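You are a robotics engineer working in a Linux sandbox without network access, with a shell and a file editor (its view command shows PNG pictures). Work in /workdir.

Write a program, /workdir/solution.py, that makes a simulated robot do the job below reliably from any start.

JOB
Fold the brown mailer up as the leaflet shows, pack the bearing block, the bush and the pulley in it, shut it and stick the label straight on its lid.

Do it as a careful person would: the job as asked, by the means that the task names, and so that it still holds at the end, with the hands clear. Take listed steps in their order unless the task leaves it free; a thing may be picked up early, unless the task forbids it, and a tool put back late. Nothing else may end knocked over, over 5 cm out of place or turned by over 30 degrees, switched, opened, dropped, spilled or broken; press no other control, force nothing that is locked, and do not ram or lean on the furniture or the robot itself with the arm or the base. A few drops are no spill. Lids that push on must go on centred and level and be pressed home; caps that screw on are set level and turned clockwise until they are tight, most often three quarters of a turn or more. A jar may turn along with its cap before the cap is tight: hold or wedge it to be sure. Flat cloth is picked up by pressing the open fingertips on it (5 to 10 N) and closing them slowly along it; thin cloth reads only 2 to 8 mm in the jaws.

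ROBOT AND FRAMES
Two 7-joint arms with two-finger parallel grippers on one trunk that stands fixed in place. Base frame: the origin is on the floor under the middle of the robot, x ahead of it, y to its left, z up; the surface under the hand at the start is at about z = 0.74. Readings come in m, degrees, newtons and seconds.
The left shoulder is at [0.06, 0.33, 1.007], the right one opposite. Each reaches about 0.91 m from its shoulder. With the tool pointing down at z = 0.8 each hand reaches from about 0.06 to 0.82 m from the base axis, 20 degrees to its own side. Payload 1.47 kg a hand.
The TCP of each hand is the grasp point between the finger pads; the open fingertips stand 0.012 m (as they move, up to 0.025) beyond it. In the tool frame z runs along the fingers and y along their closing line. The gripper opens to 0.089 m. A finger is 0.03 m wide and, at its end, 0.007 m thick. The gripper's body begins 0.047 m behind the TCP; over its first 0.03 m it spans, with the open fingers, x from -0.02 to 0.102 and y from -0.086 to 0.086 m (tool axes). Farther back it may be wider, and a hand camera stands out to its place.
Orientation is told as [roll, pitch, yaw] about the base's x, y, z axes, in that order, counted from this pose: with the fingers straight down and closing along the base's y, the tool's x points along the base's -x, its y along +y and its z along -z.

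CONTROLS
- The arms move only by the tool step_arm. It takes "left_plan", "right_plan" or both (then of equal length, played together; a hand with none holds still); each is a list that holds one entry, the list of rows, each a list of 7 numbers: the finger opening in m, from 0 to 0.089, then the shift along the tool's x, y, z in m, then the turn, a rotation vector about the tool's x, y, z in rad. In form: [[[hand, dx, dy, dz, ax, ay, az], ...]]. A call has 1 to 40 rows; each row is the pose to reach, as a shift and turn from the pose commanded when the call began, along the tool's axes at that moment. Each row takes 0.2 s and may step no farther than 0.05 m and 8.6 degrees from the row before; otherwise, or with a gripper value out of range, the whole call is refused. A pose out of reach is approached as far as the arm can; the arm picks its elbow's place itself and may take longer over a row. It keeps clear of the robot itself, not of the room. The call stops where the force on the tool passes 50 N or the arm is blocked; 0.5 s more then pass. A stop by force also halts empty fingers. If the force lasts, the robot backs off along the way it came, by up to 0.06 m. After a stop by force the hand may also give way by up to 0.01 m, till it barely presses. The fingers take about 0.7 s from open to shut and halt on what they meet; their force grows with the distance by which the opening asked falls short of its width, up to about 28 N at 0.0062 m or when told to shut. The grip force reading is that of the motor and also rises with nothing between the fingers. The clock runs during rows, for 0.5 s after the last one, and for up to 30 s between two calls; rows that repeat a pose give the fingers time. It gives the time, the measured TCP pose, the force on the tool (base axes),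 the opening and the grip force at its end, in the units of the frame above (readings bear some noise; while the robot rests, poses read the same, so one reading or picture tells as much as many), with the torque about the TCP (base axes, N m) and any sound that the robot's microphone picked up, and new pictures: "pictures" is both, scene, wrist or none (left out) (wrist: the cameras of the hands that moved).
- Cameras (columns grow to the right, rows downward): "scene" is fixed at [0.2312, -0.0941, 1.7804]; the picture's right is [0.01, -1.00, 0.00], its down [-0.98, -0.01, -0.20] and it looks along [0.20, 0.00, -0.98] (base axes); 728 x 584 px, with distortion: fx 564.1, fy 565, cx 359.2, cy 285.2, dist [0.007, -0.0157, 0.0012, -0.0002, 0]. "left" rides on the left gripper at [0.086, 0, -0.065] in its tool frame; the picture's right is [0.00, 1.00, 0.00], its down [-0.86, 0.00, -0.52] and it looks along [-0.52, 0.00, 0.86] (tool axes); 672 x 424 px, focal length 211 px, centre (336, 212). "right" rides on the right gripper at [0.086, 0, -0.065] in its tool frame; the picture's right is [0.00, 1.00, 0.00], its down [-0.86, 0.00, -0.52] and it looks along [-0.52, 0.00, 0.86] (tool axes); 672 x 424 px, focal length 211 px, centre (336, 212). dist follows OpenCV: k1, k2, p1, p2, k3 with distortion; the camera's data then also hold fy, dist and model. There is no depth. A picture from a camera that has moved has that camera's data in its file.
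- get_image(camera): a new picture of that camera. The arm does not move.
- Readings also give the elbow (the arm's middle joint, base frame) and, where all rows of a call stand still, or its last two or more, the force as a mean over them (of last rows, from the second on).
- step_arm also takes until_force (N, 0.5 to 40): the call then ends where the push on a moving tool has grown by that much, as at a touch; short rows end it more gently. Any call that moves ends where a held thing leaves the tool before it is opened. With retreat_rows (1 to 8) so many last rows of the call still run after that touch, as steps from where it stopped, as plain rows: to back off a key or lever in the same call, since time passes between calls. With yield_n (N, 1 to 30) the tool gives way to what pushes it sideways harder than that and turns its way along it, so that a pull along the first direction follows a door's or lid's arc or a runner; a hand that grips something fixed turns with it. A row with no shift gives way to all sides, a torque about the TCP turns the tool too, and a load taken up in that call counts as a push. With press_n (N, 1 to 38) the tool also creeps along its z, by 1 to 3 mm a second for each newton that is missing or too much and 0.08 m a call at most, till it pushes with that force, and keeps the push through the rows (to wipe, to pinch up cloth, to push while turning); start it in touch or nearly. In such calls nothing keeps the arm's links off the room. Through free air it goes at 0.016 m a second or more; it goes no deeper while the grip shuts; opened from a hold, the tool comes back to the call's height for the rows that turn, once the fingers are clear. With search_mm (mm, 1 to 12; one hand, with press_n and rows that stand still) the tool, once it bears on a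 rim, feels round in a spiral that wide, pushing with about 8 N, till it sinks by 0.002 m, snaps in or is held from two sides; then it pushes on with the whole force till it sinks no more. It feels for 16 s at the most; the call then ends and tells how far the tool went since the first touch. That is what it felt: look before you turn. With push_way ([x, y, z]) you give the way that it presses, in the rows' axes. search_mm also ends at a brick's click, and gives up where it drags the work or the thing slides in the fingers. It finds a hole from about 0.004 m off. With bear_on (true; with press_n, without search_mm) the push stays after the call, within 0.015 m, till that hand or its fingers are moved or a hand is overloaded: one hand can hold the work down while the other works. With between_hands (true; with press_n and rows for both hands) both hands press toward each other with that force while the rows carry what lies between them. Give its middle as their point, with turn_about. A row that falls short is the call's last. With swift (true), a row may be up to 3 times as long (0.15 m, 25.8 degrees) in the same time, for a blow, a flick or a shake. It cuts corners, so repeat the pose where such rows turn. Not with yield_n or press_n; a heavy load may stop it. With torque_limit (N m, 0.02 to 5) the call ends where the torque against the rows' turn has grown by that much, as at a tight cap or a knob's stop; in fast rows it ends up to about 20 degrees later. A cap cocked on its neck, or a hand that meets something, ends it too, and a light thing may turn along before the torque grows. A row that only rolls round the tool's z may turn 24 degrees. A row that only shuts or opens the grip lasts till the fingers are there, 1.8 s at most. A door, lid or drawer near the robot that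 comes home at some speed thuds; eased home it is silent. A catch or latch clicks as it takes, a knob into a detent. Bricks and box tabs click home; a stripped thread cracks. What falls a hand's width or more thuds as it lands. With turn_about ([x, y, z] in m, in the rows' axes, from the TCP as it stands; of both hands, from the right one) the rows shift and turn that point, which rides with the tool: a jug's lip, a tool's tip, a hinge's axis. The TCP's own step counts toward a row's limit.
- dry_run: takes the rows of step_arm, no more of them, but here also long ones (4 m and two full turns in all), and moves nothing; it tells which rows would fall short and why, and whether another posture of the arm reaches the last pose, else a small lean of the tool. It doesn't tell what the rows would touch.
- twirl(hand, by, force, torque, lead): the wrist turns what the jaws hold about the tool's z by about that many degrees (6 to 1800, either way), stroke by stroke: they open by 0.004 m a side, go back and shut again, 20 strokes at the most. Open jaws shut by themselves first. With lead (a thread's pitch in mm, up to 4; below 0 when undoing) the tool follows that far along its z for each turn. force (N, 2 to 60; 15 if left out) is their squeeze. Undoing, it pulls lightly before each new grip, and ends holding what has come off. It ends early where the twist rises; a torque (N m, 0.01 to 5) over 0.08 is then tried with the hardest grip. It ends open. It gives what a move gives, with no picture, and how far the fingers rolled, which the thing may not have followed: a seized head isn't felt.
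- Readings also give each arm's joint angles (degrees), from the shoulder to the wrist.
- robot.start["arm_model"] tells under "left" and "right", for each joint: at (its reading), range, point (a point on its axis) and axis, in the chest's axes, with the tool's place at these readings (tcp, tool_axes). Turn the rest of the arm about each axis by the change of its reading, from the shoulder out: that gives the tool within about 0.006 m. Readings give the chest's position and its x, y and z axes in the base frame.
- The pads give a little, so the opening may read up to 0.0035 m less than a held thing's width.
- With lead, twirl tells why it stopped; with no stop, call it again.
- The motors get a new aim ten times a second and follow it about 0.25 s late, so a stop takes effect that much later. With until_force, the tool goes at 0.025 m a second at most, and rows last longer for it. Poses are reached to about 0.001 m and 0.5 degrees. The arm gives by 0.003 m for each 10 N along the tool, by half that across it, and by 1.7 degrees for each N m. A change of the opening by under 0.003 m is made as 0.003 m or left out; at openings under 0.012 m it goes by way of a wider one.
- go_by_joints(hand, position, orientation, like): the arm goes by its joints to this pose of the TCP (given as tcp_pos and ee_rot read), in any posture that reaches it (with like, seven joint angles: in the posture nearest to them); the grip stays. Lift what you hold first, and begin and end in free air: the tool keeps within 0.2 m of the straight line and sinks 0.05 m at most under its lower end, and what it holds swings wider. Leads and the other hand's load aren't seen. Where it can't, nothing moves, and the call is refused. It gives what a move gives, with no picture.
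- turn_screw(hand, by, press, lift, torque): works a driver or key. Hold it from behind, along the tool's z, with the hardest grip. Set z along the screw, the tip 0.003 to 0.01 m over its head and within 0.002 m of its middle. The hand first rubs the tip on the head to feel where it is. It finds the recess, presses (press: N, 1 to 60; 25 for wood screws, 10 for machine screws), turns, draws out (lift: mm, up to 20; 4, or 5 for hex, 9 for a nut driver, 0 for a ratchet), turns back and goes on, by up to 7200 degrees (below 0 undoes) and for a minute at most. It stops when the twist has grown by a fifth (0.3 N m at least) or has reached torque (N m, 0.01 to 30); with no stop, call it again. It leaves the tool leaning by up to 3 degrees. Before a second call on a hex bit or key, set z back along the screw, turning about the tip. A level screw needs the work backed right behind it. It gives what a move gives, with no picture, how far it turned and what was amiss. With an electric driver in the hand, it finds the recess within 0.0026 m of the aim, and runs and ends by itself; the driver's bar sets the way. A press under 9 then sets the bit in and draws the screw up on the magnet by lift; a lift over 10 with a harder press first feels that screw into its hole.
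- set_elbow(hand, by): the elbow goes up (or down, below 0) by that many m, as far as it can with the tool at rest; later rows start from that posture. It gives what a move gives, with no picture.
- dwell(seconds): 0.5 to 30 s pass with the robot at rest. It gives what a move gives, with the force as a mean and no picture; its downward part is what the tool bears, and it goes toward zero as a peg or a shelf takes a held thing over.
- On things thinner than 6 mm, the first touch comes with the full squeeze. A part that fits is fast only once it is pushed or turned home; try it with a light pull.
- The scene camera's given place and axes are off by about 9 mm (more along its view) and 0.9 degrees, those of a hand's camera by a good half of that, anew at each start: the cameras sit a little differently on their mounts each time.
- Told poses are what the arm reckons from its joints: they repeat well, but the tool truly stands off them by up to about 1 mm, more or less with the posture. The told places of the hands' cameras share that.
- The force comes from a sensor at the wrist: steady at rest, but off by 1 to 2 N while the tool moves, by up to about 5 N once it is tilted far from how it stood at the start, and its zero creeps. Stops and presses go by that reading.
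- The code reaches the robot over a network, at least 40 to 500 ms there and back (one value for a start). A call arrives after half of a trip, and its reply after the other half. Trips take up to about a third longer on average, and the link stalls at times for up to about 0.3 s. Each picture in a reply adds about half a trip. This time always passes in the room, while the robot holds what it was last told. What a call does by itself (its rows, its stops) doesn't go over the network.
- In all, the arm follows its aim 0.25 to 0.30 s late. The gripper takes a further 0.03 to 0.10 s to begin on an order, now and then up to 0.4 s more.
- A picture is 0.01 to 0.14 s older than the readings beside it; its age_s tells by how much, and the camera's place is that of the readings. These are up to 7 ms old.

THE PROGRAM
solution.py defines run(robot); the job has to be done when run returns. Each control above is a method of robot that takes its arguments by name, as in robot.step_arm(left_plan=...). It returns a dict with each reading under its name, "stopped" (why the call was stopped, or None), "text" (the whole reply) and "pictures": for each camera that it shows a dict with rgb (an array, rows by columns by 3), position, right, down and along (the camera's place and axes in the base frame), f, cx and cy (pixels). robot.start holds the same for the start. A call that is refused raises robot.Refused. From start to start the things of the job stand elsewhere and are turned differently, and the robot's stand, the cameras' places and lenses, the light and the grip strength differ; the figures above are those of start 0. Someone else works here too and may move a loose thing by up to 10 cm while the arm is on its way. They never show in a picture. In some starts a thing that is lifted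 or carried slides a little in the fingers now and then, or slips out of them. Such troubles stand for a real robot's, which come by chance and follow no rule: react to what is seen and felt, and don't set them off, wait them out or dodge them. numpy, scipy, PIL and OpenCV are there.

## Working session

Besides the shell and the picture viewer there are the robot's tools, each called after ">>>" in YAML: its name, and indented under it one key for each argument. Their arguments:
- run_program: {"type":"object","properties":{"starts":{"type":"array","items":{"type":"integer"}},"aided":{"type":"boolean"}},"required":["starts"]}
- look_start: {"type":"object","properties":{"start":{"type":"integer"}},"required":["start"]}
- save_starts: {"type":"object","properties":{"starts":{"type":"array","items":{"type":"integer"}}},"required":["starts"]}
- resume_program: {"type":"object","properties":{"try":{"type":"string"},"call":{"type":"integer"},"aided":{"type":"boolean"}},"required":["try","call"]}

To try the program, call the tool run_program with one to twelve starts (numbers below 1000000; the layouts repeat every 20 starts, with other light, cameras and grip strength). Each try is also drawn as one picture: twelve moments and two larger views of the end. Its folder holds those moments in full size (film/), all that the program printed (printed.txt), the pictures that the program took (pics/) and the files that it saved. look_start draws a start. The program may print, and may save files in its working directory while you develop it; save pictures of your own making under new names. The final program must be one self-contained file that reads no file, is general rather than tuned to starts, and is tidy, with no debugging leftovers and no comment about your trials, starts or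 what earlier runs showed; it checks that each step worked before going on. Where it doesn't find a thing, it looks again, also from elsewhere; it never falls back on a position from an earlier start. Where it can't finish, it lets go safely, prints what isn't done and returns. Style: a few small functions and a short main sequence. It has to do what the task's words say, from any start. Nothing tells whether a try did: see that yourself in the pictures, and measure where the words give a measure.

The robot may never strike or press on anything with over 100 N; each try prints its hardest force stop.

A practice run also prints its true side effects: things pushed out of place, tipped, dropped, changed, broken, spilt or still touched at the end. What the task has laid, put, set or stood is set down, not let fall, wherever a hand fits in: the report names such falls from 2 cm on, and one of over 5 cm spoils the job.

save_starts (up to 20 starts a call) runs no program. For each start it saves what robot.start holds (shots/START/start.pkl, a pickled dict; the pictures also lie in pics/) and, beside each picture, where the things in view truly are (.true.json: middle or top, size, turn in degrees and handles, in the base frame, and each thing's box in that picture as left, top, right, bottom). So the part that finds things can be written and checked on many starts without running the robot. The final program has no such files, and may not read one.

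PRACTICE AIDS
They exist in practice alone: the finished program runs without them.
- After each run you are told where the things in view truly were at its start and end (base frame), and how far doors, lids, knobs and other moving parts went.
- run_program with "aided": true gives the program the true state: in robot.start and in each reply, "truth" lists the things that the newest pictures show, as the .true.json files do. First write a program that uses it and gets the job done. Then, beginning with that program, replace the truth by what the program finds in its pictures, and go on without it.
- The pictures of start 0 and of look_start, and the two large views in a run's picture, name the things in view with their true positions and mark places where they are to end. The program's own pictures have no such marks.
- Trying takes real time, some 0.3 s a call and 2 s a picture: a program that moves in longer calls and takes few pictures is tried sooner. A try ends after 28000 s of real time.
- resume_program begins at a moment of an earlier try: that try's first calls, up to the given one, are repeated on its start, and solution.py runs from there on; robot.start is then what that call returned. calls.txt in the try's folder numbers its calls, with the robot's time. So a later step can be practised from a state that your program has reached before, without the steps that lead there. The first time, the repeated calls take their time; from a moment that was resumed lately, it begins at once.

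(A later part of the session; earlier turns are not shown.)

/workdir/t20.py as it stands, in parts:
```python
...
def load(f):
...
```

View /workdir/runs/133_start53/film.png

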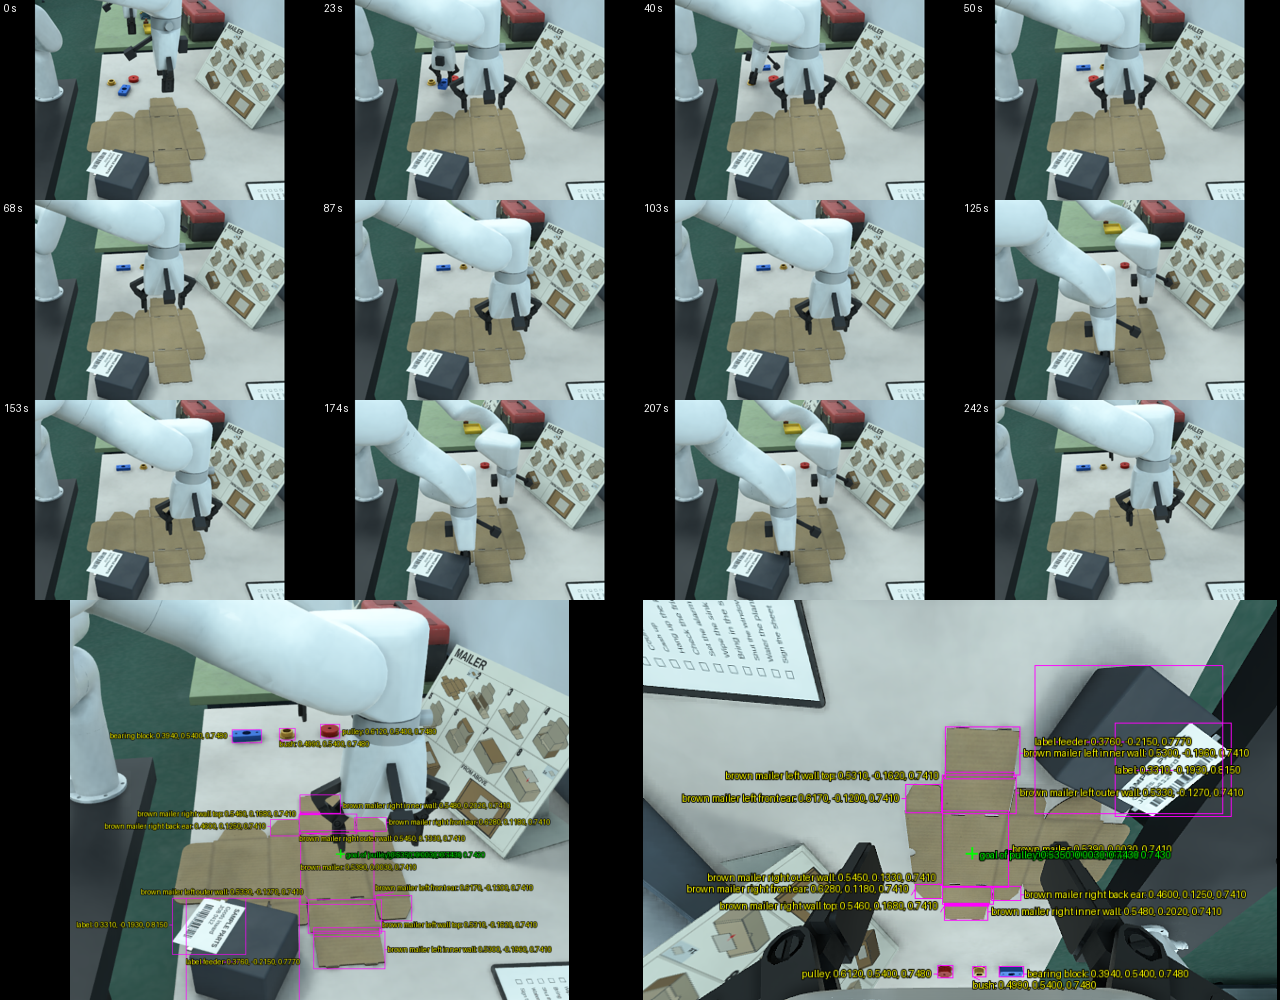

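```bash
cd /workdir && cat src/a_head.py src/b_motion.py src/d_place.py
```

```text
"""Fold a cardboard mailer, pack three parts in it, shut it and label it.

Lengths are in mm and angles in degrees. The mailer's frame has its origin on the table under the
middle of the base panel, x along the box and y toward the lid. A stance is seven numbers: the
place of the fingertips, the turn of the hand, its lean along x and y, and the finger opening.
"""
import re
from contextlib import suppress
from itertools import takewhile

import cv2
import numpy as np
from scipy.optimize import least_squares
from scipy.spatial.transform import Rotation

TABLE = 740.0
REACH = 695.0  # of a wrist from its shoulder
OUTWARD, AHEAD, INWARD = 0.0, -90.0, -180.0  # where the hand's camera stands out
DOWN = np.diag([-1.0, 1.0, -1.0])


class Trouble(Exception):
    """A step did not work."""


def vec(*values):
    return np.array(values, float)


def heading(angle):
    return vec(np.cos(np.radians(angle)), np.sin(np.radians(angle)))


def rotation(axis, angle):
    return cv2.Rodrigues(np.radians(angle) * np.asarray(axis, float))[0]


def turned(xy, angle):
    return np.asarray(xy, float) @ rotation((0, 0, 1), angle)[:2, :2].T


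def wrap(angle, period=360.0):
    return (angle + period / 2) % period - period / 2


# ---------------------------------------------------------------- moving the arms

def tip_length(opening):
    """How far the fingertips stand beyond the TCP."""
    return np.sqrt(55.0 ** 2 - (opening / 2 - 8.9) ** 2) - 29.77


def tool_pose(stance):
    """TCP and tool axes of a stance in the base frame."""
    axes = rotation((-stance[5], stance[4], 0), 1) @ rotation((0, 0, 1), stance[3]) @ DOWN
    return stance[:3] - axes[:, 2] * tip_length(stance[6]), axes


def natural_joints(side, stance):
    """Joint angles of an unswung posture that comes near a stance."""
    tcp, axes = tool_pose(stance)
    wrist = tcp - 250 * axes[:, 2] - vec(60, -330 * side, 0)
    bearing = np.degrees(np.arctan2(wrist[1], wrist[0]))
    return [side * bearing, 0, 0, 115, 0, 65, np.clip(side * (bearing - stance[3]) - 180, -170, 170)]


def row_count(change, step):
    """How many rows a change of stance takes."""
    lean = np.hypot(*change[4:6])
    shift = np.linalg.norm(change[:3]) + 0.45 * lean + 0.3 * abs(change[6])
    only_rolls = np.abs(np.delete(change, 3)).max() < 1e-6
    return int(max(shift / step, np.hypot(change[3], lean) / (23 if only_rolls else 8.2)) - 1e-6) + 1


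class Hand:
    def __init__(self, rig, name):
        self.rig, self.name = rig, name
        self.side = 1 if name == 'right' else -1
        self.shoulder = vec(60, -330 * self.side)
        turn = -self.side * (rig.reply[name + '_joint angles'][6] + 180)
        self.stance = vec(0, 0, 0, turn, 0, 0, np.clip(self.opening(), 0, 89))
        self.zero, self.mount, self.white = np.zeros(3), np.zeros(6), None
        self.resync()

    def measured(self):
        reply = self.rig.reply
        axes = Rotation.from_euler('xyz', reply[self.name + '_ee_rot'], degrees=True).as_matrix() @ DOWN
        back = -axes[:, 2]
        lean = back[:2] / np.sinc(np.arccos(min(back[2], 1)) / np.pi) * 180 / np.pi
        flat = rotation((lean[1], -lean[0], 0), 1) @ axes @ DOWN
        turn = self.stance[3] + wrap(np.degrees(np.arctan2(flat[1, 0], flat[0, 0])) - self.stance[3])
        tip = 1000 * vec(*reply[self.name + '_tcp_pos']) - back * tip_length(self.stance[6])
        return np.r_[tip, turn, lean, self.stance[6]]

    def resync(self):
        self.stance = self.measured()

    def force(self):
        reply = self.rig.reply
        return vec(*reply.get(self.name + '_mean force', reply[self.name + '_force'])) - self.zero

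    def opening(self):
        return 1000 * self.rig.reply[self.name + '_opening']

    def holds(self):
        return self.opening() > self.stance[6] + 3

    def solids(self):
        """The corners of generous shapes round each finger and round the gripper's body."""
        tcp, axes = tool_pose(self.stance)
        pad, tip = self.opening() / 2, tip_length(self.opening())
        finger = vec(*[(x, y, z) for x in (-22, 22) for y, z in ((pad - 6, tip + 6), (pad + 14, tip + 6), (pad / 2 - 6, -55), (pad + 60, -55))])
        body = np.mgrid[-45:46:90, -55:56:110, -400:-39:360].reshape(3, -1).T
        return tcp + vec(finger, finger * (1, -1, 1), body) @ axes.T

    def shifted(self, x=0, y=0, z=0, opening=None):
        stance = self.stance + vec(x, y, z, 0, 0, 0, 0)
        stance[6] = stance[6] if opening is None else opening
        return stance

    def rows(self, ways, step=45.0):
        """Rows along stances; a way is a stance, or a stance with the longest step toward it."""
        rows, last = [], self.stance
        for way in ways:
            goal, longest = way if isinstance(way, tuple) else (way, step)
            rows += list(np.linspace(last, goal, row_count(goal - last, longest) + 1)[1:])
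            last = goal
        return rows

    def go(self, *ways, step=45.0, rest=0, **options):
        rows = self.rows(ways, step)
        return self.rig.play({self: rows + [(rows or [self.stance])[-1]] * rest}, **options)

    def jump(self, stance):
        """Go by the joints, which also brings the arm back to an unswung posture."""
        tcp, axes = tool_pose(np.r_[stance[:6], self.stance[6]])
        self.rig.order(
            self.rig.robot.go_by_joints, hand=self.name, position=(tcp / 1000).tolist(),
            orientation=Rotation.from_matrix(axes @ DOWN).as_euler('xyz', degrees=True).tolist(),
            like=[float(q) for q in natural_joints(self.side, stance)])
        self.stance = np.r_[stance[:6], self.stance[6]]

    def give(self, force):
        """How far the arm yields to a force on the fingertips."""
        reach = self.stance[:2] - self.shoulder
        axes = rotation((0, 0, 1), np.degrees(np.arctan2(reach[1], reach[0])))
        far = np.linalg.norm(reach) / 500
        return axes @ vec((0.68, 0, 0.36 * far), (0, 0.7 * far ** 2, 0), (0.36 * far, 0, 0.68 * far)) @ axes.T @ force

    def tare(self):
        self.zero = self.zero + self.force()

    def bear(self, force, within):
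        """Lean on what the fingertips touch until it pushes back with this force."""
        touch = self.stance[:3]
        for _ in range(4):
            missing = force - self.force()
            if np.linalg.norm(missing) < within:
                return
            self.go(self.shifted(*-self.give(missing)), step=4, rest=2)
            if np.linalg.norm(self.measured()[:3] - touch) > 9:
                raise Trouble('the fingertips found no hold')

    def pushing(self, stance, down):
        """The stance to ask for so that the fingertips press down there with this force."""
        return stance - np.r_[self.give(vec(0, 0, down)), 0, 0, 0, 0]

    def back_off(self):
        """Take the load off, let go and draw the fingers back along their length."""
        touch = np.r_[self.measured()[:3], self.stance[3:]]
        touch[6] = max(touch[6], 18 * (self.opening() > 1.5))
        back = -tool_pose(touch)[1][:, 2]
        way = np.clip((TABLE + 100 - touch[2]) / max(back[2], 0.1), 0, 110)
        self.go((touch, 10), touch + np.r_[way * back, 0, 0, 0, 0], step=30)

    def astray(self):
        """Whether the elbow has wandered far from its natural place, or the tool from its stance."""
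        return abs(self.rig.reply[self.name + '_joint angles'][2]) > 50 or np.abs(self.measured() - self.stance).max() > 1.5


class Rig:
    def __init__(self, robot):
        self.robot, self.reply, self.clicks = robot, robot.start, 0
        self.hands = self.left, self.right = Hand(self, 'left'), Hand(self, 'right')

    def other(self, hand):
        return self.left if hand is self.right else self.right

    def order(self, control, **arguments):
        try:
            self.reply = control(**arguments)
        except self.robot.Refused as refusal:
            raise Trouble(f'a move was refused: {refusal}')

    def together(self, *ways, **options):
        """Move both hands in step; a way is their stances, or these with the longest step toward them."""
        plans = {hand: [hand.stance] for hand in self.hands}
        for way in ways + ways[-1:]:
            stances, step = way if isinstance(way, tuple) else (way, 45)
            count = max(row_count(stances[hand] - plans[hand][-1], step) for hand in self.hands)
            for hand, rows in plans.items():
                rows += list(np.linspace(rows[-1], stances[hand], count + 1)[1:])
        return self.play({hand: rows[1:] for hand, rows in plans.items()}, **options)

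    def play(self, plans, **options):
        """Play rows for one hand or both. Tells whether the call ended at a touch."""
        length = max(len(rows) for rows in plans.values())
        plans = {hand: rows + (rows or [hand.stance])[-1:] * (length - len(rows)) for hand, rows in plans.items()}
        done = 0
        while done < length:
            call = {}
            for hand, rows in plans.items():
                tcp, axes = tool_pose(hand.stance)
                call[hand.name + '_plan'] = [[
                    [row[6] / 1000, *(axes.T @ (pose[0] - tcp) / 1000), *Rotation.from_matrix(axes.T @ pose[1]).as_rotvec()]
                    for row, pose in ((row, tool_pose(row)) for row in rows[done:done + 40])]]
            call = {key: np.array(plan).tolist() for key, plan in call.items()}
            self.order(self.robot.step_arm, **call, **options)
            self.clicks += ' '.join(re.findall('heard:.*', self.reply['text'])).count('click')
            stopped = self.reply['stopped'] or ''
            short = 'out of reach' in self.reply['text']
            found = re.search(r'row (\d+)', self.reply['text']) if stopped or short else None
            done = done + int(found.group(1)) if found else min(done + 40, length)
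            for hand, rows in plans.items():
                hand.stance = rows[done - 1].copy()
            if 'held thing left' in stopped:  # a stop also takes the load off the idle hand
                plans = {hand: plans.get(hand, [hand.stance] * length) for hand in self.hands}
            for hand in self.hands if stopped else plans if short else ():
                hand.resync()
            if short:
                raise Trouble('a pose is out of reach')
            if 'held thing left' in stopped:
                done -= 1
            elif stopped and 'until_force' in options and 'limit' not in stopped:
                return True
            elif stopped:
                raise Trouble('the arm was stopped: ' + stopped)
        return False


class Frame:
    """A place and a turn on the table. For a hand, x counts toward that hand's own side."""

    def __init__(self, *pose):
        self.pose = vec(*pose)

    @property
    def origin(self):
        return self.pose[:2]

    @property
    def yaw(self):
        return self.pose[2]

    def local(self, xy):
        return turned(xy - self.origin, -self.yaw)

    def point(self, x, y, z=0.0):
        return np.r_[self.origin + turned((x, y), self.yaw), TABLE + z]

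    def direction(self, hand, x, y):
        return np.r_[turned((-hand.side * x, y), self.yaw), 0]

    def stance(self, hand, x, y, z, turn, lean=(0, 0), opening=0):
        """The stance whose lowest fingertip corner is at height z; far out, the hand leans to get there."""
        stance = np.r_[self.point(-hand.side * x, y, z), wrap(self.yaw - 90) - hand.side * (270 + turn),
                       self.direction(hand, *lean)[:2], opening]
        reach = stance[:2] + 4.3 * stance[4:6] - hand.shoulder
        stance[4:6] -= reach * max(0.0, 1 - REACH / np.linalg.norm(reach)) / 4.3
        stance[2] += np.abs(tool_pose(stance)[1][2, :2]) @ (15, 7 + opening / 2)
        return stance

    def centred(self, hand, x, y, z, *rest):
        """The stance with the point between the fingertips at height z."""
        stance = self.stance(hand, x, y, z, *rest)
        stance[2] = TABLE + z
        return stance

    def padded(self, hand, x, z, opening, lean, finger):
        """The stance with the tip of the outer (1) or inner (-1) finger's pad at x and z."""
        x, z = vec(x, z) - finger * opening / 2 * heading(-lean)
        return self.centred(hand, x, 0, z, AHEAD, (lean, 0), opening)


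# ---------------------------------------------------------------- trying a step till it has worked

def above(x, y):
    """A frame square to the robot, as near to this place as both hands easily come."""
    return Frame(np.clip(x, 400, 550), np.clip(y, -100, 150), 90)


def hover(hand, box, turn=OUTWARD, z=170):
    return above(*box.origin).stance(hand, 200, -20, z, turn, opening=89)


def stand_back(rig, box, turn=OUTWARD):
    """Take both hands off the mailer, the one that bears least first, to where they see it."""
    low = [hand for hand in sorted(rig.hands, key=lambda hand: hand.force()[2]) if hand.stance[2] < TABLE + 100]
    try:
        for hand in low:
            hand.back_off()
    except Trouble:  # one arm may be in the other's way
        for hand in reversed(low):
            hand.back_off()
    rig.together({hand: np.r_[hover(hand, box, turn)[:6], hand.stance[6]] for hand in rig.hands},
                 {hand: hover(hand, box, turn) for hand in rig.hands})
    for hand in rig.hands:
        if hand.astray():
            with suppress(Trouble):
                hand.jump(hand.stance)
        hand.tare()


def inspect(rig, box, worked=()):
    """Stand back and find the mailer, from other places and in a wider search if need be."""
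    for turn, search in ((OUTWARD, 36), (AHEAD, 36), (OUTWARD, 180), (AHEAD, 180)):
        try:
            stand_back(rig, box, turn)
        except Trouble as trouble:
            print(f'stand back: {trouble}')
            continue
        if box.locate(look(*rig.hands), worked, search):
            return
    raise Trouble('lost sight of the mailer')


def insist(rig, box, what, work, flaps=(), done=None, tries=5):
    """Do some work on these flaps and look at the outcome, until it is done (or, with no such test, has met no trouble)."""
    for _ in range(tries):
        smooth = True
        try:
            work()
        except Trouble as trouble:
            print(f'{what}: {trouble}')
            smooth = False
        inspect(rig, box, flaps)
        if done() if done else smooth:
            return
    raise Trouble(f'could not {what}')


def moved(box, *hands, worked=(), by=7):
    """Look at the mailer again. Tells whether it no longer lies where it was seen."""
    before = box.pose[:3].copy()
    box.locate(look(*hands), worked)
    return np.linalg.norm((box.pose[:3] - before) * (1, 1, 2)) > by


def confirm(box, *hands, **options):
    if moved(box, *hands, **options):
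        raise Trouble('the mailer has moved')


# ---------------------------------------------------------------- finding the things

HUB = (0.0, 37.0)  # middle of the smallest circle round the blank


def survey(rig):
    """Find the blank, and true the hands' cameras on it."""
    views = [View(hand, rig.reply['pictures'][hand.name]) for hand in rig.hands]
    box = Mailer(500, 0, 0)
    box.seek(views, 200, 180)
    for height in (210, 260, 190):
        middle = above(*box.point(*HUB)[:2])
        for turn in (AHEAD, OUTWARD):
            rig.together({hand: middle.stance(hand, 150, 0, height, turn, opening=89) for hand in rig.hands})
            views += look(*rig.hands)
        box.seek(views[-4:], 200, 180)
        if min(fit_edges(box, views, np.r_[20, 20, 5, box.pose[3:]], rig.hands)) > 0.6:
            return box, views
        views = []
    raise Trouble('could not find the mailer')


def scout(hand, what, find):
    """Look for a thing from several places over the hand's side of the table."""
    for x, y, turn in ((450, 330, AHEAD), (560, 250, AHEAD), (420, 430, INWARD), (480, 330, OUTWARD), (450, 220, INWARD)):
        hand.go(hand.shifted(z=TABLE + 260 - hand.stance[2]), Frame(x, 0, 90).stance(hand, y, 0, 260, turn, opening=89), rest=2)
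        found = find(look(hand))
        if found:
            return found
    raise Trouble(f'could not find the {what}')


# ---------------------------------------------------------------- bringing the blank into place

def course(box, goal, pivot):
    """Small steps that take the blank to the pivot, turn it there and take it on to the goal."""
    turn = wrap(goal.yaw - box.yaw)
    marks = [np.r_[box.point(*HUB)[:2], 0]] + [np.r_[pivot, 0], np.r_[pivot, turn]] * int(abs(turn) > 15)
    marks.append(np.r_[goal.point(*HUB)[:2], turn])
    steps = [marks[0]]
    for start, end in zip(marks, marks[1:]):
        steps += list(np.linspace(start, end, int(np.linalg.norm((end - start) * (1, 1, 3)) / 9) + 2)[1:])
    return [Mailer(*(step[:2] - turned(HUB, box.yaw + step[2])), box.yaw + step[2]) for step in steps]


def drag(rig, box, place):
    """Press a hand on the middle of the blank and draw it toward a place."""
    def stance(xy, z, force=0):
        return hand.pushing(Frame(*xy, 90).stance(hand, 0, 0, z, AHEAD, opening=40), force)

    hub = box.point(*HUB)[:2]
    hand, other = sorted(rig.hands, key=lambda hand: hand.side * hub[1])
    other.go(hover(other, Frame(*min(hub, place, key=lambda xy: other.side * xy[1]), 90), z=200))
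    hand.go(stance(hub, 130), stance(hub, 14), rest=1)
    confirm(box, other)
    hand.go((stance(hub, 3, 10), 5), (stance(place, 3, 10), 12), rest=1)
    box.pose[:2] += 0.8 * (place - hub)


def slide(rig, box, steps, pivot, edge):
    """Take the blank along its course as far as one grip allows.

    The closed hands stand in opposite corners between an ear and a side flap, lower where these hang over the table's edge.
    """
    way = np.copysign(1, steps[-1].yaw - box.yaw)
    flip = 180 * (abs(wrap(box.yaw - 90 - 20 * way)) > 90)

    def corners(step, gap=0.0, z=-0.7):
        frame = Frame(*step.origin, step.yaw + flip)
        stances = {hand: frame.stance(hand, 154 + gap, hand.side * way * (72 + gap), z, AHEAD, (-12, 0)) for hand in rig.hands}
        return {hand: stance - vec(0, 0, np.interp(edge - stance[0], (30, 80), (0, 3)), 0, 0, 0, 0) for hand, stance in stances.items()}

    def at_ease(step):
        leans = [np.hypot(*stance[4:6]) for stance in corners(step).values()]
        return max(leans) < 17 and way * wrap(step.yaw + flip - 90) < 118

    steps = list(takewhile(at_ease, steps))
    if len(steps) < 2:
        return drag(rig, box, pivot)
    rig.together(corners(box, 12, 130), corners(box, 12, 14))
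    confirm(box, *rig.hands)
    rig.together((corners(box, 12), 4), (corners(box), 4), *[corners(step) for step in steps + steps[-1:] * 3],
                 *[corners(steps[-1], 4, z) for z in (3, 110)])
    box.pose[:3] = steps[-1].pose[:3]


def make_room(rig, parts, steps, views):
    """Set aside the parts that lie in the way of the blank or of the hands round it."""
    taken = [step.solids()[..., :2].reshape(-1, 2) for step in steps]
    taken.append([steps[-1].point(270, y)[:2] for y in (-170, 140)])
    hull = cv2.convexHull(np.concatenate(taken).astype('f4'))
    bare = cv2.erode((plan_of(views, 0, lambda view: view.bare) > 0.5).astype('u1'), np.ones((55, 55)))
    spots = [spot for spot in PLAN[::5, ::5][bare[::5, ::5] > 0] if spot[0] < 640 and spot[1] > steps[-1].origin[1]
             and cv2.pointPolygonTest(hull, tuple(spot), True) < -70]
    for name, part in parts.items():
        if cv2.pointPolygonTest(hull, tuple(part.origin), True) > -55:
            def cost(spot):
                nearest = min(np.linalg.norm(spot - other.origin) for other in parts.values() if other is not part)
                return np.linalg.norm(spot - part.origin) + 20 * max(105 - nearest, 0)

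            if spots:
                set_aside(rig.left, parts, name, Frame(*min(spots, key=cost), 90))


def prepare(rig):
    """Find everything and bring the blank before the robot, lid toward it, with room to work."""
    box, views = survey(rig)
    edge = find_edge(views[-2:])
    label = find_label(views, edge) or scout(rig.right, 'label', lambda views: find_label(views, edge))
    parts = {name: find_part(views, name) or scout(rig.left, name, lambda views: find_part(views, name)) for name in PARTS}
    feeder_side = max(label.point(x, y)[1] for x in (-60, 60) for y in (33, -110))
    goal = Frame(np.clip(470, edge + 125, edge + 245), max(feeder_side + 320, -10), 90)
    pivot = vec(np.clip(420, edge + 70, edge + 205), max(feeder_side + 270, 0))
    make_room(rig, parts, course(box, goal, pivot), views)
    inspect(rig, box)
    insist(rig, box, 'slide the blank into place', lambda: slide(rig, box, course(box, goal, pivot), pivot, edge), [],
           lambda: np.abs(goal.local(box.origin)).max() < 15 and abs(wrap(box.yaw - goal.yaw)) < 4, tries=10)
    return box, parts, label, edge
```

```bash
cd /workdir && cat src/i_main.py && cat t6.py && ls dev | tail -20 && cat dev/x201.py && cat mk2.sh && ls shots
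```

```text
# ---------------------------------------------------------------- the job

def let_go(rig):
    """Take both hands off whatever they touch and lift them clear."""
    for hand in rig.hands:
        with suppress(Trouble):
            hand.back_off()
            hand.go(hand.shifted(z=max(0, TABLE + 200 - hand.stance[2])))


def run(robot):
    rig = Rig(robot)
    undone = ['fold the mailer', 'pack the parts', 'shut the lid', 'stick the label on']
    try:
        box, parts, label, edge = prepare(rig)
        fold(rig, box)
        undone.pop(0)
        pack(rig, box, parts)
        undone.pop(0)
        shut(rig, box)
        undone.pop(0)
        stick_label(rig, box, label, edge)
        print('The mailer is folded, packed, shut and labelled.')
    except Trouble as trouble:
        let_go(rig)
        print(f'Gave up: {trouble}. Not done: {", ".join(undone)}.')
import json,glob,numpy as np
exec(open('/tmp/all.py').read())
for st in range(20):
    T={}
    for f in glob.glob(f'shots/{st}/pics/*.true.json'):
        t=json.load(open(f))
        for x in (t if isinstance(t,list) else t.get('things',t)): T[x['name']]=x
    m=T['brown mailer']; l=T.get('label'); 
    print(st, (1000*np.array(m['centre'][:2])).round(), m['yaw'], 'label', l and (1000*np.array(l['centre'][:2])).round(), l and l['yaw'], [ (1000*np.array(T[n]['centre'][:2])).astype(int).tolist() for n in PARTS if n in T])
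x13.py
x14.py
x15.py
x16.py
x17.py
x2.py
x200.py
x201.py
x202.py
x203.py
x204.py
x205.py
x3.py
x4.py
x5.py
x6.py
x6h.py
x7.py
x8.py
x9.py
def fold(rig, box):
    insist(rig, box, 'start the creases', lambda: start_creases(rig.left, rig.right, box), [BACK, FRONT],
           lambda: box[BACK] >= 12 and box[FRONT] >= 15, tries=8)
    raise Trouble('enough')
#!/bin/bash
cd /workdir; cat src/*.py dev/hook.py "$@" > solution.py; python3 -m py_compile solution.py && echo ok; date +%T
0
1
10
11
12
13
14
15
16
17
18
19
2
20
21
22
23
24
25
26
27
28
29
3
30
31
32
33
34
35
36
37
38
39
4
5
6
7
8
9
```

```bash
cd /workdir && python3 -c "
import json,glob
for f in glob.glob('shots/13/pics/*.true.json'):
    t=json.load(open(f))
    print(f)
    for x in (t if isinstance(t,list) else t.get('things',t)): print('  ',x)
" | cut -c1-400; cat src/*.py > /tmp/all.py; python3 t6.py; grep -n "def find_edge" -A22 src/c_see.py; grep -n "def find_label" -A40 src/*.py | cut -c1-220
```

```text
shots/13/pics/000_scene.true.json
   {'name': 'brown mailer', 'centre': [0.539, 0.003, 0.741], 'size': [0.196, 0.108, 0.003], 'yaw': 87.0, 'tilt': 0, 'foot_top_z': [0.74, 0.743], 'box': [422, 309, 491, 398]}
   {'name': 'bearing block', 'centre': [0.393, 0.309, 0.748], 'size': [0.074, 0.038, 0.016], 'yaw': 70.0, 'tilt': 0, 'foot_top_z': [0.74, 0.756], 'box': [359, 226, 386, 254]}
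   {'name': 'brown mailer inside', 'top': [0.535, 0.003, 0.743], 'size': [0.152, 0.081], 'yaw': 87.0}
   {'name': 'bush', 'centre': [0.334, 0.391, 0.748], 'size': [0.042, 0.042, 0.016], 'yaw': 81.0, 'tilt': 0, 'foot_top_z': [0.74, 0.756], 'box': [338, 210, 357, 225]}
   {'name': 'pulley', 'centre': [0.44, 0.409, 0.748], 'size': [0.05, 0.05, 0.016], 'yaw': 122.0, 'tilt': 0, 'foot_top_z': [0.74, 0.756], 'box': [384, 204, 406, 223]}
   {'name': 'label', 'centre': [0.331, -0.193, 0.815], 'size': [0.09, 0.066, 0.0], 'yaw': -116.0, 'tilt': 0, 'foot_top_z': [0.815, 0.816], 'box': [283, 384, 358, 450]}
   {'name': 'brown mailer back wall', 'centre': [0.453, 0.007, 0.741], 'moves': 'turns', 'axis': [0.05, 1.0, 0.0], 'pivot': [0.485, 0.005, 0.741], 'now': -0.0, 'shut_open': [90.0, 0.0], 'box': [382, 308, 423, 393]}
   {'name': 'brown mailer right inner wall', 'centre': [0.548, 0.202, 0.741], 'handles': [[0.549, 0.225, 0.741]], 'moves': 'turns', 'axis': [1.0, -0.05, 0.0], 'pivot': [0.547, 0.171, 0.741], 'now': 0.0, 'shut_open': [90.0, 0.0], 'box': [424, 264, 478, 287]}
   {'name': 'brown mailer lid', 'centre': [0.369, 0.01, 0.741], 'moves': 'turns', 'axis': [0.05, 1.0, 0.0], 'pivot': [0.422, 0.008, 0.741], 'now': -0.0, 'shut_open': [90.0, 0.0], 'box': [319, 308, 388, 387]}
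   {'name': 'brown mailer right wall top', 'centre': [0.546, 0.167, 0.741], 'moves': 'turns', 'axis': [1.0, -0.05, 0.0], 'pivot': [0.546, 0.164, 0.741], 'now': 0.0, 'shut_open': [90.0, 0.0], 'box': [424, 284, 478, 289]}
   {'name': 'brown mailer left back ear', 'centre': [0.449, -0.112, 0.741], 'handles': [[0.452, -0.13, 0.741]], 'moves': 'turns', 'axis': [-1.0, 0.05, 0.0], 'pivot': [0.448, -0.088, 0.741], 'now': 0.0, 'shut_open': [90.0, 0.0], 'box': [384, 390, 420, 418]}
   {'name': 'brown mailer right back ear', 'centre': [0.46, 0.125, 0.741], 'handles': [[0.465, 0.143, 0.741]], 'moves': 'turns', 'axis': [1.0, -0.05, 0.0], 'pivot': [0.457, 0.101, 0.741], 'now': 0.0, 'shut_open': [90.0, 0.0], 'box': [390, 291, 421, 310]}
   {'name': 'brown mailer left lid wing', 'centre': [0.364, -0.1, 0.741], 'handles': [[0.353, -0.122, 0.741]], 'moves': 'turns', 'axis': [-1.0, 0.05, 0.0], 'pivot': [0.367, -0.076, 0.741], 'now': 0.0, 'shut_open': [90.0, 0.0], 'box': [323, 383, 381, 399]}
   {'name': 'brown mailer right lid wing', 'centre': [0.374, 0.121, 0.741], 'handles': [[0.365, 0.144, 0.741]], 'moves': 'turns', 'axis': [1.0, -0.05, 0.0], 'pivot': [0.375, 0.097, 0.741], 'now': 0.0, 'shut_open': [90.0, 0.0], 'box': [336, 290, 386, 312]}
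   {'name': 'brown mailer left outer wall', 'centre': [0.533, -0.127, 0.741], 'moves': 'turns', 'axis': [-1.0, 0.05, 0.0], 'pivot': [0.534, -0.096, 0.741], 'now': -0.0, 'shut_open': [90.0, 0.0], 'box': [421, 393, 495, 432]}
   {'name': 'brown mailer right outer wall', 'centre': [0.545, 0.132, 0.741], 'moves': 'turns', 'axis': [1.0, -0.05, 0.0], 'pivot': [0.543, 0.101, 0.741], 'now': -0.0, 'shut_open': [90.0, 0.0], 'box': [422, 286, 482, 312]}
shots/13/pics/000_right.true.json
   {'name': 'brown mailer', 'centre': [0.539, 0.003, 0.741], 'size': [0.196, 0.108, 0.003], 'yaw': 87.0, 'tilt': 0, 'foot_top_z': [0.74, 0.743], 'box': [290, 150, 394, 206]}
   {'name': 'bearing block', 'centre': [0.393, 0.309, 0.748], 'size': [0.074, 0.038, 0.016], 'yaw': 70.0, 'tilt': 0, 'foot_top_z': [0.74, 0.756], 'box': [500, 79, 557, 119]}
   {'name': 'brown mailer inside', 'top': [0.535, 0.003, 0.743], 'size': [0.152, 0.081], 'yaw': 87.0}
   {'name': 'bush', 'centre': [0.334, 0.391, 0.748], 'size': [0.042, 0.042, 0.016], 'yaw': 81.0, 'tilt': 0, 'foot_top_z': [0.74, 0.756], 'box': [580, 38, 620, 72]}
   {'name': 'pulley', 'centre': [0.44, 0.409, 0.748], 'size': [0.05, 0.05, 0.016], 'yaw': 122.0, 'tilt': 0, 'foot_top_z': [0.74, 0.756], 'box': [552, 113, 593, 145]}
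   {'name': 'label', 'centre': [0.331, -0.193, 0.815], 'size': [0.09, 0.066, 0.0], 'yaw': -116.0, 'tilt': 0, 'foot_top_z': [0.815, 0.816], 'box': [142, 0, 226, 90]}
   {'name': 'brown mailer back wall', 'centre': [0.453, 0.007, 0.741], 'moves': 'turns', 'axis': [0.05, 1.0, 0.0], 'pivot': [0.485, 0.005, 0.741], 'now': -0.0, 'shut_open': [90.0, 0.0], 'box': [289, 114, 399, 156]}
   {'name': 'brown mailer right inner wall', 'centre': [0.548, 0.202, 0.741], 'handles': [[0.549, 0.225, 0.741]], 'moves': 'turns', 'axis': [1.0, -0.05, 0.0], 'pivot': [0.547, 0.171, 0.741], 'now': 0.0, 'shut_open': [90.0, 0.0], 'box': [417, 159, 461, 206]}
   {'name': 'brown mailer lid', 'centre': [0.369, 0.01, 0.741], 'moves': 'turns', 'axis': [0.05, 1.0, 0.0], 'pivot': [0.422, 0.008, 0.741], 'now': -0.0, 'shut_open': [90.0, 0.0], 'box': [290, 36, 409, 120]}
   {'name': 'brown mailer right wall top', 'centre': [0.546, 0.167, 0.741], 'moves': 'turns', 'axis': [1.0, -0.05, 0.0], 'pivot': [0.546, 0.164, 0.741], 'now': 0.0, 'shut_open': [90.0, 0.0], 'box': [414, 159, 430, 206]}
   {'name': 'brown mailer left back ear', 'centre': [0.449, -0.112, 0.741], 'handles': [[0.452, -0.13, 0.741]], 'moves': 'turns', 'axis': [-1.0, 0.05, 0.0], 'pivot': [0.448, -0.088, 0.741], 'now': 0.0, 'shut_open': [90.0, 0.0], 'box': [262, 116, 292, 149]}
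   {'name': 'brown mailer right back ear', 'centre': [0.46, 0.125, 0.741], 'handles': [[0.465, 0.143, 0.741]], 'moves': 'turns', 'axis': [1.0, -0.05, 0.0], 'pivot': [0.457, 0.101, 0.741], 'now': 0.0, 'shut_open': [90.0, 0.0], 'box': [393, 121, 425, 155]}
   {'name': 'brown mailer left lid wing', 'centre': [0.364, -0.1, 0.741], 'handles': [[0.353, -0.122, 0.741]], 'moves': 'turns', 'axis': [-1.0, 0.05, 0.0], 'pivot': [0.367, -0.076, 0.741], 'now': 0.0, 'shut_open': [90.0, 0.0], 'box': [256, 42, 294, 113]}
   {'name': 'brown mailer right lid wing', 'centre': [0.374, 0.121, 0.741], 'handles': [[0.365, 0.144, 0.741]], 'moves': 'turns', 'axis': [1.0, -0.05, 0.0], 'pivot': [0.375, 0.097, 0.741], 'now': 0.0, 'shut_open': [90.0, 0.0], 'box': [395, 50, 438, 118]}
   {'name': 'brown mailer left outer wall', 'centre': [0.533, -0.127, 0.741], 'moves': 'turns', 'axis': [-1.0, 0.05, 0.0], 'pivot': [0.534, -0.096, 0.741], 'now': -0.0, 'shut_open': [90.0, 0.0], 'box': [256, 148, 293, 202]}
   {'name': 'brown mailer right outer wall', 'centre': [0.545, 0.132, 0.741], 'moves': 'turns', 'axis': [1.0, -0.05, 0.0], 'pivot': [0.543, 0.101, 0.741], 'now': -0.0, 'shut_open': [90.0, 0.0], 'box': [385, 155, 427, 207]}
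shots/13/pics/000_left.true.json
   {'name': 'brown mailer', 'centre': [0.539, 0.003, 0.741], 'size': [0.196, 0.108, 0.003], 'yaw': 87.0, 'tilt': 0, 'foot_top_z': [0.74, 0.743], 'box': [124, 167, 244, 220]}
   {'name': 'bearing block', 'centre': [0.393, 0.309, 0.748], 'size': [0.074, 0.038, 0.016], 'yaw': 70.0, 'tilt': 0, 'foot_top_z': [0.74, 0.756], 'box': [319, 93, 370, 133]}
   {'name': 'brown mailer inside', 'top': [0.535, 0.003, 0.743], 'size': [0.152, 0.081], 'yaw': 87.0}
   {'name': 'bush', 'centre': [0.334, 0.391, 0.748], 'size': [0.042, 0.042, 0.016], 'yaw': 81.0, 'tilt': 0, 'foot_top_z': [0.74, 0.756], 'box': [386, 50, 416, 84]}
   {'name': 'pulley', 'centre': [0.44, 0.409, 0.748], 'size': [0.05, 0.05, 0.016], 'yaw': 122.0, 'tilt': 0, 'foot_top_z': [0.74, 0.756], 'box': [387, 126, 420, 159]}
   {'name': 'label', 'centre': [0.331, -0.193, 0.815], 'size': [0.09, 0.066, 0.0], 'yaw': -116.0, 'tilt': 0, 'foot_top_z': [0.815, 0.816]}
   {'name': 'brown mailer back wall', 'centre': [0.453, 0.007, 0.741], 'moves': 'turns', 'axis': [0.05, 1.0, 0.0], 'pivot': [0.485, 0.005, 0.741], 'now': -0.0, 'shut_open': [90.0, 0.0], 'box': [108, 131, 231, 171]}
   {'name': 'brown mailer right inner wall', 'centre': [0.548, 0.202, 0.741], 'handles': [[0.549, 0.225, 0.741]], 'moves': 'turns', 'axis': [1.0, -0.05, 0.0], 'pivot': [0.547, 0.171, 0.741], 'now': 0.0, 'shut_open': [90.0, 0.0], 'box': [271, 174, 307, 220]}
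   {'name': 'brown mailer lid', 'centre': [0.369, 0.01, 0.741], 'moves': 'turns', 'axis': [0.05, 1.0, 0.0], 'pivot': [0.422, 0.008, 0.741], 'now': -0.0, 'shut_open': [90.0, 0.0], 'box': [75, 54, 218, 136]}
   {'name': 'brown mailer right wall top', 'centre': [0.546, 0.167, 0.741], 'moves': 'turns', 'axis': [1.0, -0.05, 0.0], 'pivot': [0.546, 0.164, 0.741], 'now': 0.0, 'shut_open': [90.0, 0.0], 'box': [267, 174, 277, 220]}
   {'name': 'brown mailer left back ear', 'centre': [0.449, -0.112, 0.741], 'handles': [[0.452, -0.13, 0.741]], 'moves': 'turns', 'axis': [-1.0, 0.05, 0.0], 'pivot': [0.448, -0.088, 0.741], 'now': 0.0, 'shut_open': [90.0, 0.0], 'box': [84, 133, 125, 166]}
   {'name': 'brown mailer right back ear', 'centre': [0.46, 0.125, 0.741], 'handles': [[0.465, 0.143, 0.741]], 'moves': 'turns', 'axis': [1.0, -0.05, 0.0], 'pivot': [0.457, 0.101, 0.741], 'now': 0.0, 'shut_open': [90.0, 0.0], 'box': [223, 137, 258, 171]}
   {'name': 'brown mailer left lid wing', 'centre': [0.364, -0.1, 0.741], 'handles': [[0.353, -0.122, 0.741]], 'moves': 'turns', 'axis': [-1.0, 0.05, 0.0], 'pivot': [0.367, -0.076, 0.741], 'now': 0.0, 'shut_open': [90.0, 0.0], 'box': [48, 60, 112, 130]}
   {'name': 'brown mailer right lid wing', 'centre': [0.374, 0.121, 0.741], 'handles': [[0.365, 0.144, 0.741]], 'moves': 'turns', 'axis': [1.0, -0.05, 0.0], 'pivot': [0.375, 0.097, 0.741], 'now': 0.0, 'shut_open': [90.0, 0.0], 'box': [201, 65, 245, 134]}
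   {'name': 'brown mailer left outer wall', 'centre': [0.533, -0.127, 0.741], 'moves': 'turns', 'axis': [-1.0, 0.05, 0.0], 'pivot': [0.534, -0.096, 0.741], 'now': -0.0, 'shut_open': [90.0, 0.0], 'box': [89, 166, 149, 218]}
   {'name': 'brown mailer right outer wall', 'centre': [0.545, 0.132, 0.741], 'moves': 'turns', 'axis': [1.0, -0.05, 0.0], 'pivot': [0.543, 0.101, 0.741], 'now': -0.0, 'shut_open': [90.0, 0.0], 'box': [232, 170, 274, 222]}
0 [572. -72.] 42.0 label [ 547. -437.] -103.0 [[329, 185], [418, 240], [518, 296]]
1 [484. -53.] 29.0 label [ 542. -422.] -76.0 [[358, 299], [582, 371], [556, 282]]
2 [572.   9.] 157.0 label [ 603. -288.] -111.0 [[687, 416], [480, 245], [708, 242]]
3 [386. -68.] -94.0 label [ 448. -363.] -109.0 [[295, 192], [443, 233], [587, 106]]
4 [404. 135.] -104.0 label [ 559. -231.] -73.0 [[618, 259], [514, 471], [353, 366]]
5 [485. -12.] -73.0 label [ 573. -361.] -52.0 [[387, 309], [554, 287], [643, 234]]
6 [453.  35.] -140.0 label [ 443. -448.] -106.0 [[381, 260], [471, 285], [623, 231]]
7 [413. 143.] -58.0 label [ 407. -296.] -68.0 [[470, 550], [340, 579], [451, 467]]
8 [ 448. -140.] -103.0 label [ 522. -477.] -80.0 [[615, 338], [685, 202], [569, 95]]
9 [481. -18.] 7.0 label [ 310. -226.] -118.0 [[335, 265], [349, 419], [576, 288]]
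10 [510. -21.] -50.0 label [ 432. -435.] -96.0 [[502, 297], [575, 398], [629, 259]]
11 [422.   1.] -145.0 label [ 469. -401.] -66.0 [[544, 201], [281, 262], [616, 336]]
12 [482. -31.] -120.0 label [ 448. -394.] -55.0 [[622, 339], [578, 216], [433, 304]]
13 [539.   3.] 87.0 label [ 331. -193.] -116.0 [[393, 309], [334, 391], [440, 409]]
14 [552.  94.] -175.0 label [ 389. -309.] -108.0 [[454, 525], [461, 366], [339, 305]]
15 [573. 140.] -176.0 label [ 417. -259.] -124.0 [[442, 297], [389, 485], [536, 415]]
16 [513.  27.] 136.0 label [ 416. -360.] -90.0 [[321, 324], [435, 433], [582, 345]]
17 [473.  22.] -86.0 label [ 515. -321.] -123.0 [[496, 302], [608, 188], [346, 290]]
18 [490. -35.] -7.0 label [ 507. -349.] -120.0 [[387, 312], [370, 204], [563, 298]]
19 [647. -42.] 120.0 label [ 595. -381.] -84.0 [[566, 269], [539, 378], [692, 225]]
129:def find_edge(views):
130-    """How far ahead the table begins."""
131-    table = plan_of(views, 0, lambda view: view.bare | view.card)[:200, 260:460]
132-    return PLAN[np.argmax(np.cumsum(0.4 - table.mean(1))), 0, 0]
133-
134-
135-def find_part(views, name, z=8.0):
136-    """The frame of a part with y along its length, or None."""
137-    plan = plan_of(views, z, lambda view: view.colours[PARTS[name][0]]) > 0.4
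138-    ground = plan_of(views, z, lambda view: view.bare | view.card)
139-    found = []
140-    for contour in cv2.findContours(plan.astype('u1'), cv2.RETR_EXTERNAL, cv2.CHAIN_APPROX_NONE)[0]:
141-        column, row = contour[:, 0].T
142-        middle, (width, length), angle = cv2.minAreaRect(PLAN[row, column].astype('f4'))
143-        around = ground[max(row.min() - 8, 0):row.max() + 8, max(column.min() - 8, 0):column.max() + 8]
144-        if 12 < min(width, length) and 24 < max(width, length) < 100 and around.mean() > 0.35:
145-            found.append((width * length, Frame(*middle, 90 + wrap(angle + 90 * (width > length) - 90, 180))))
146-    return max(found, key=lambda item: item[0])[1] if found else None
147-
148-
149-# ---------------------------------------------------------------- the mailer and the label
150-
151-EAR = [(95, 57.5), (145, 57.5), (145, 99), (121, 113.5), (95, 113.5)]
src/c_see.py:280:def find_label(views, edge):
src/c_see.py-281-    """The label on its feeder, known by the feeder's dark top behind it, or None."""
src/c_see.py-282-    dark = (plan_of(views, 75, lambda view: view.dark) * (PLAN[..., 0] > edge + 20))[:, :380].astype('f4')
src/c_see.py-283-    found = []
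src/c_see.py-284-    for yaw in range(40, 141, 4):
src/c_see.py-285-        x, y = turned(np.mgrid[-150:151:2, -150:151:2].transpose(1, 2, 0), -yaw).transpose(2, 0, 1)
src/c_see.py-286-        label, top = (abs(x) < 45) & (abs(y) < 33), (abs(x) < 60) & (abs(y + 54) < 54)
src/c_see.py-287-        around = (abs(x) < 75) & (abs(y + 40) < 85) & ~top & ~label
src/c_see.py-288-        pattern = sum(weight * area / area.sum() for weight, area in ((1, top & ~label), (-0.6, label), (-0.6, around)))
src/c_see.py-289-        _, likeness, _, (column, row) = cv2.minMaxLoc(cv2.matchTemplate(dark, pattern.astype('f4'), cv2.TM_CCORR))
src/c_see.py-290-        found.append((likeness, *PLAN[row + 75, column + 75], yaw))
src/c_see.py-291-    likeness, *pose = max(found)
src/c_see.py-292-    label = Label(*pose, 75.5, 0)
src/c_see.py-293-    return label if likeness > 0.5 and label.fits(views) else None
```

```bash
cd /workdir && cat runs/133_start53/printed.txt | head -30; head -40 runs/133_start53/calls.txt | cut -c1-200; ls runs/133_start53/film
```

```text
slide the blank into place: the arm was stopped: stopped in row 6 (right hand): the force on the tool passed its limit at 50 N (the readings are from after the stop); the commanded pose is now the measured one
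slide the blank into place: the arm was stopped: stopped in row 7 (right hand): the force on the tool passed its limit at 50 N (the readings are from after the stop); the commanded pose is now the measured one
slide the blank into place: the arm was stopped: stopped in row 7 (right hand): the force on the tool passed its limit at 50 N (the readings are from after the stop); the commanded pose is now the measured one
slide the blank into place: the arm was stopped: stopped in row 7 (right hand): the force on the tool passed its limit at 50 N (the readings are from after the stop); the commanded pose is now the measured one
slide the blank into place: the arm was stopped: stopped in row 7 (right hand): the force on the tool passed its limit at 50 N (the readings are from after the stop); the commanded pose is now the measured one
slide the blank into place: the arm was stopped: stopped in row 6 (right hand): the force on the tool passed its limit at 50 N (the readings are from after the stop); the commanded pose is now the measured one
slide the blank into place: the arm was stopped: stopped in row 7 (right hand): the force on the tool passed its limit at 50 N (the readings are from after the stop); the commanded pose is now the measured one
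slide the blank into place: the arm was stopped: stopped in row 6 (right hand): the force on the tool passed its limit at 50 N (the readings are from after the stop); the commanded pose is now the measured one
slide the blank into place: the arm was stopped: stopped in row 9 (right hand): the force on the tool passed its limit at 50 N (the readings are from after the stop); the commanded pose is now the measured one
slide the blank into place: the arm was stopped: stopped in row 6 (right hand): the force on the tool passed its limit at 50 N (the readings are from after the stop); the commanded pose is now the measured one
Gave up: could not slide the blank into place. Not done: fold the mailer, pack the parts, shut the lid, stick the label on.
1 7.2 s step_arm
2 7.4 s get_image
3 7.8 s get_image
4 9.8 s step_arm
5 10.0 s get_image
6 10.4 s get_image
7 17.2 s step_arm
8 17.4 s get_image
9 19.3 s step_arm
10 21.0 s step_arm
11 22.0 s step_arm
12 23.4 s step_arm
13 26.2 s step_arm
14 27.4 s step_arm
15 29.1 s step_arm
16 30.7 s step_arm
17 32.1 s step_arm
18 34.5 s step_arm
19 34.8 s get_image
20 36.6 s step_arm
21 38.3 s step_arm
22 39.9 s step_arm
23 41.3 s step_arm
24 43.9 s step_arm
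25 45.1 s step_arm
26 47.2 s step_arm
27 48.8 s step_arm
28 50.4 s step_arm
29 52.6 s step_arm
30 52.9 s get_image
31 54.6 s step_arm
32 56.3 s step_arm
33 57.3 s step_arm
34 58.8 s step_arm
35 61.5 s step_arm
36 62.7 s step_arm
37 64.4 s step_arm
38 66.0 s step_arm
39 67.5 s step_arm
40 70.9 s step_arm
00_0s.png
01_23s.png
02_40s.png
03_50s.png
04_68s.png
05_87s.png
06_103s.png
07_125s.png
08_153s.png
09_174s.png
10_207s.png
11_242s.png
```

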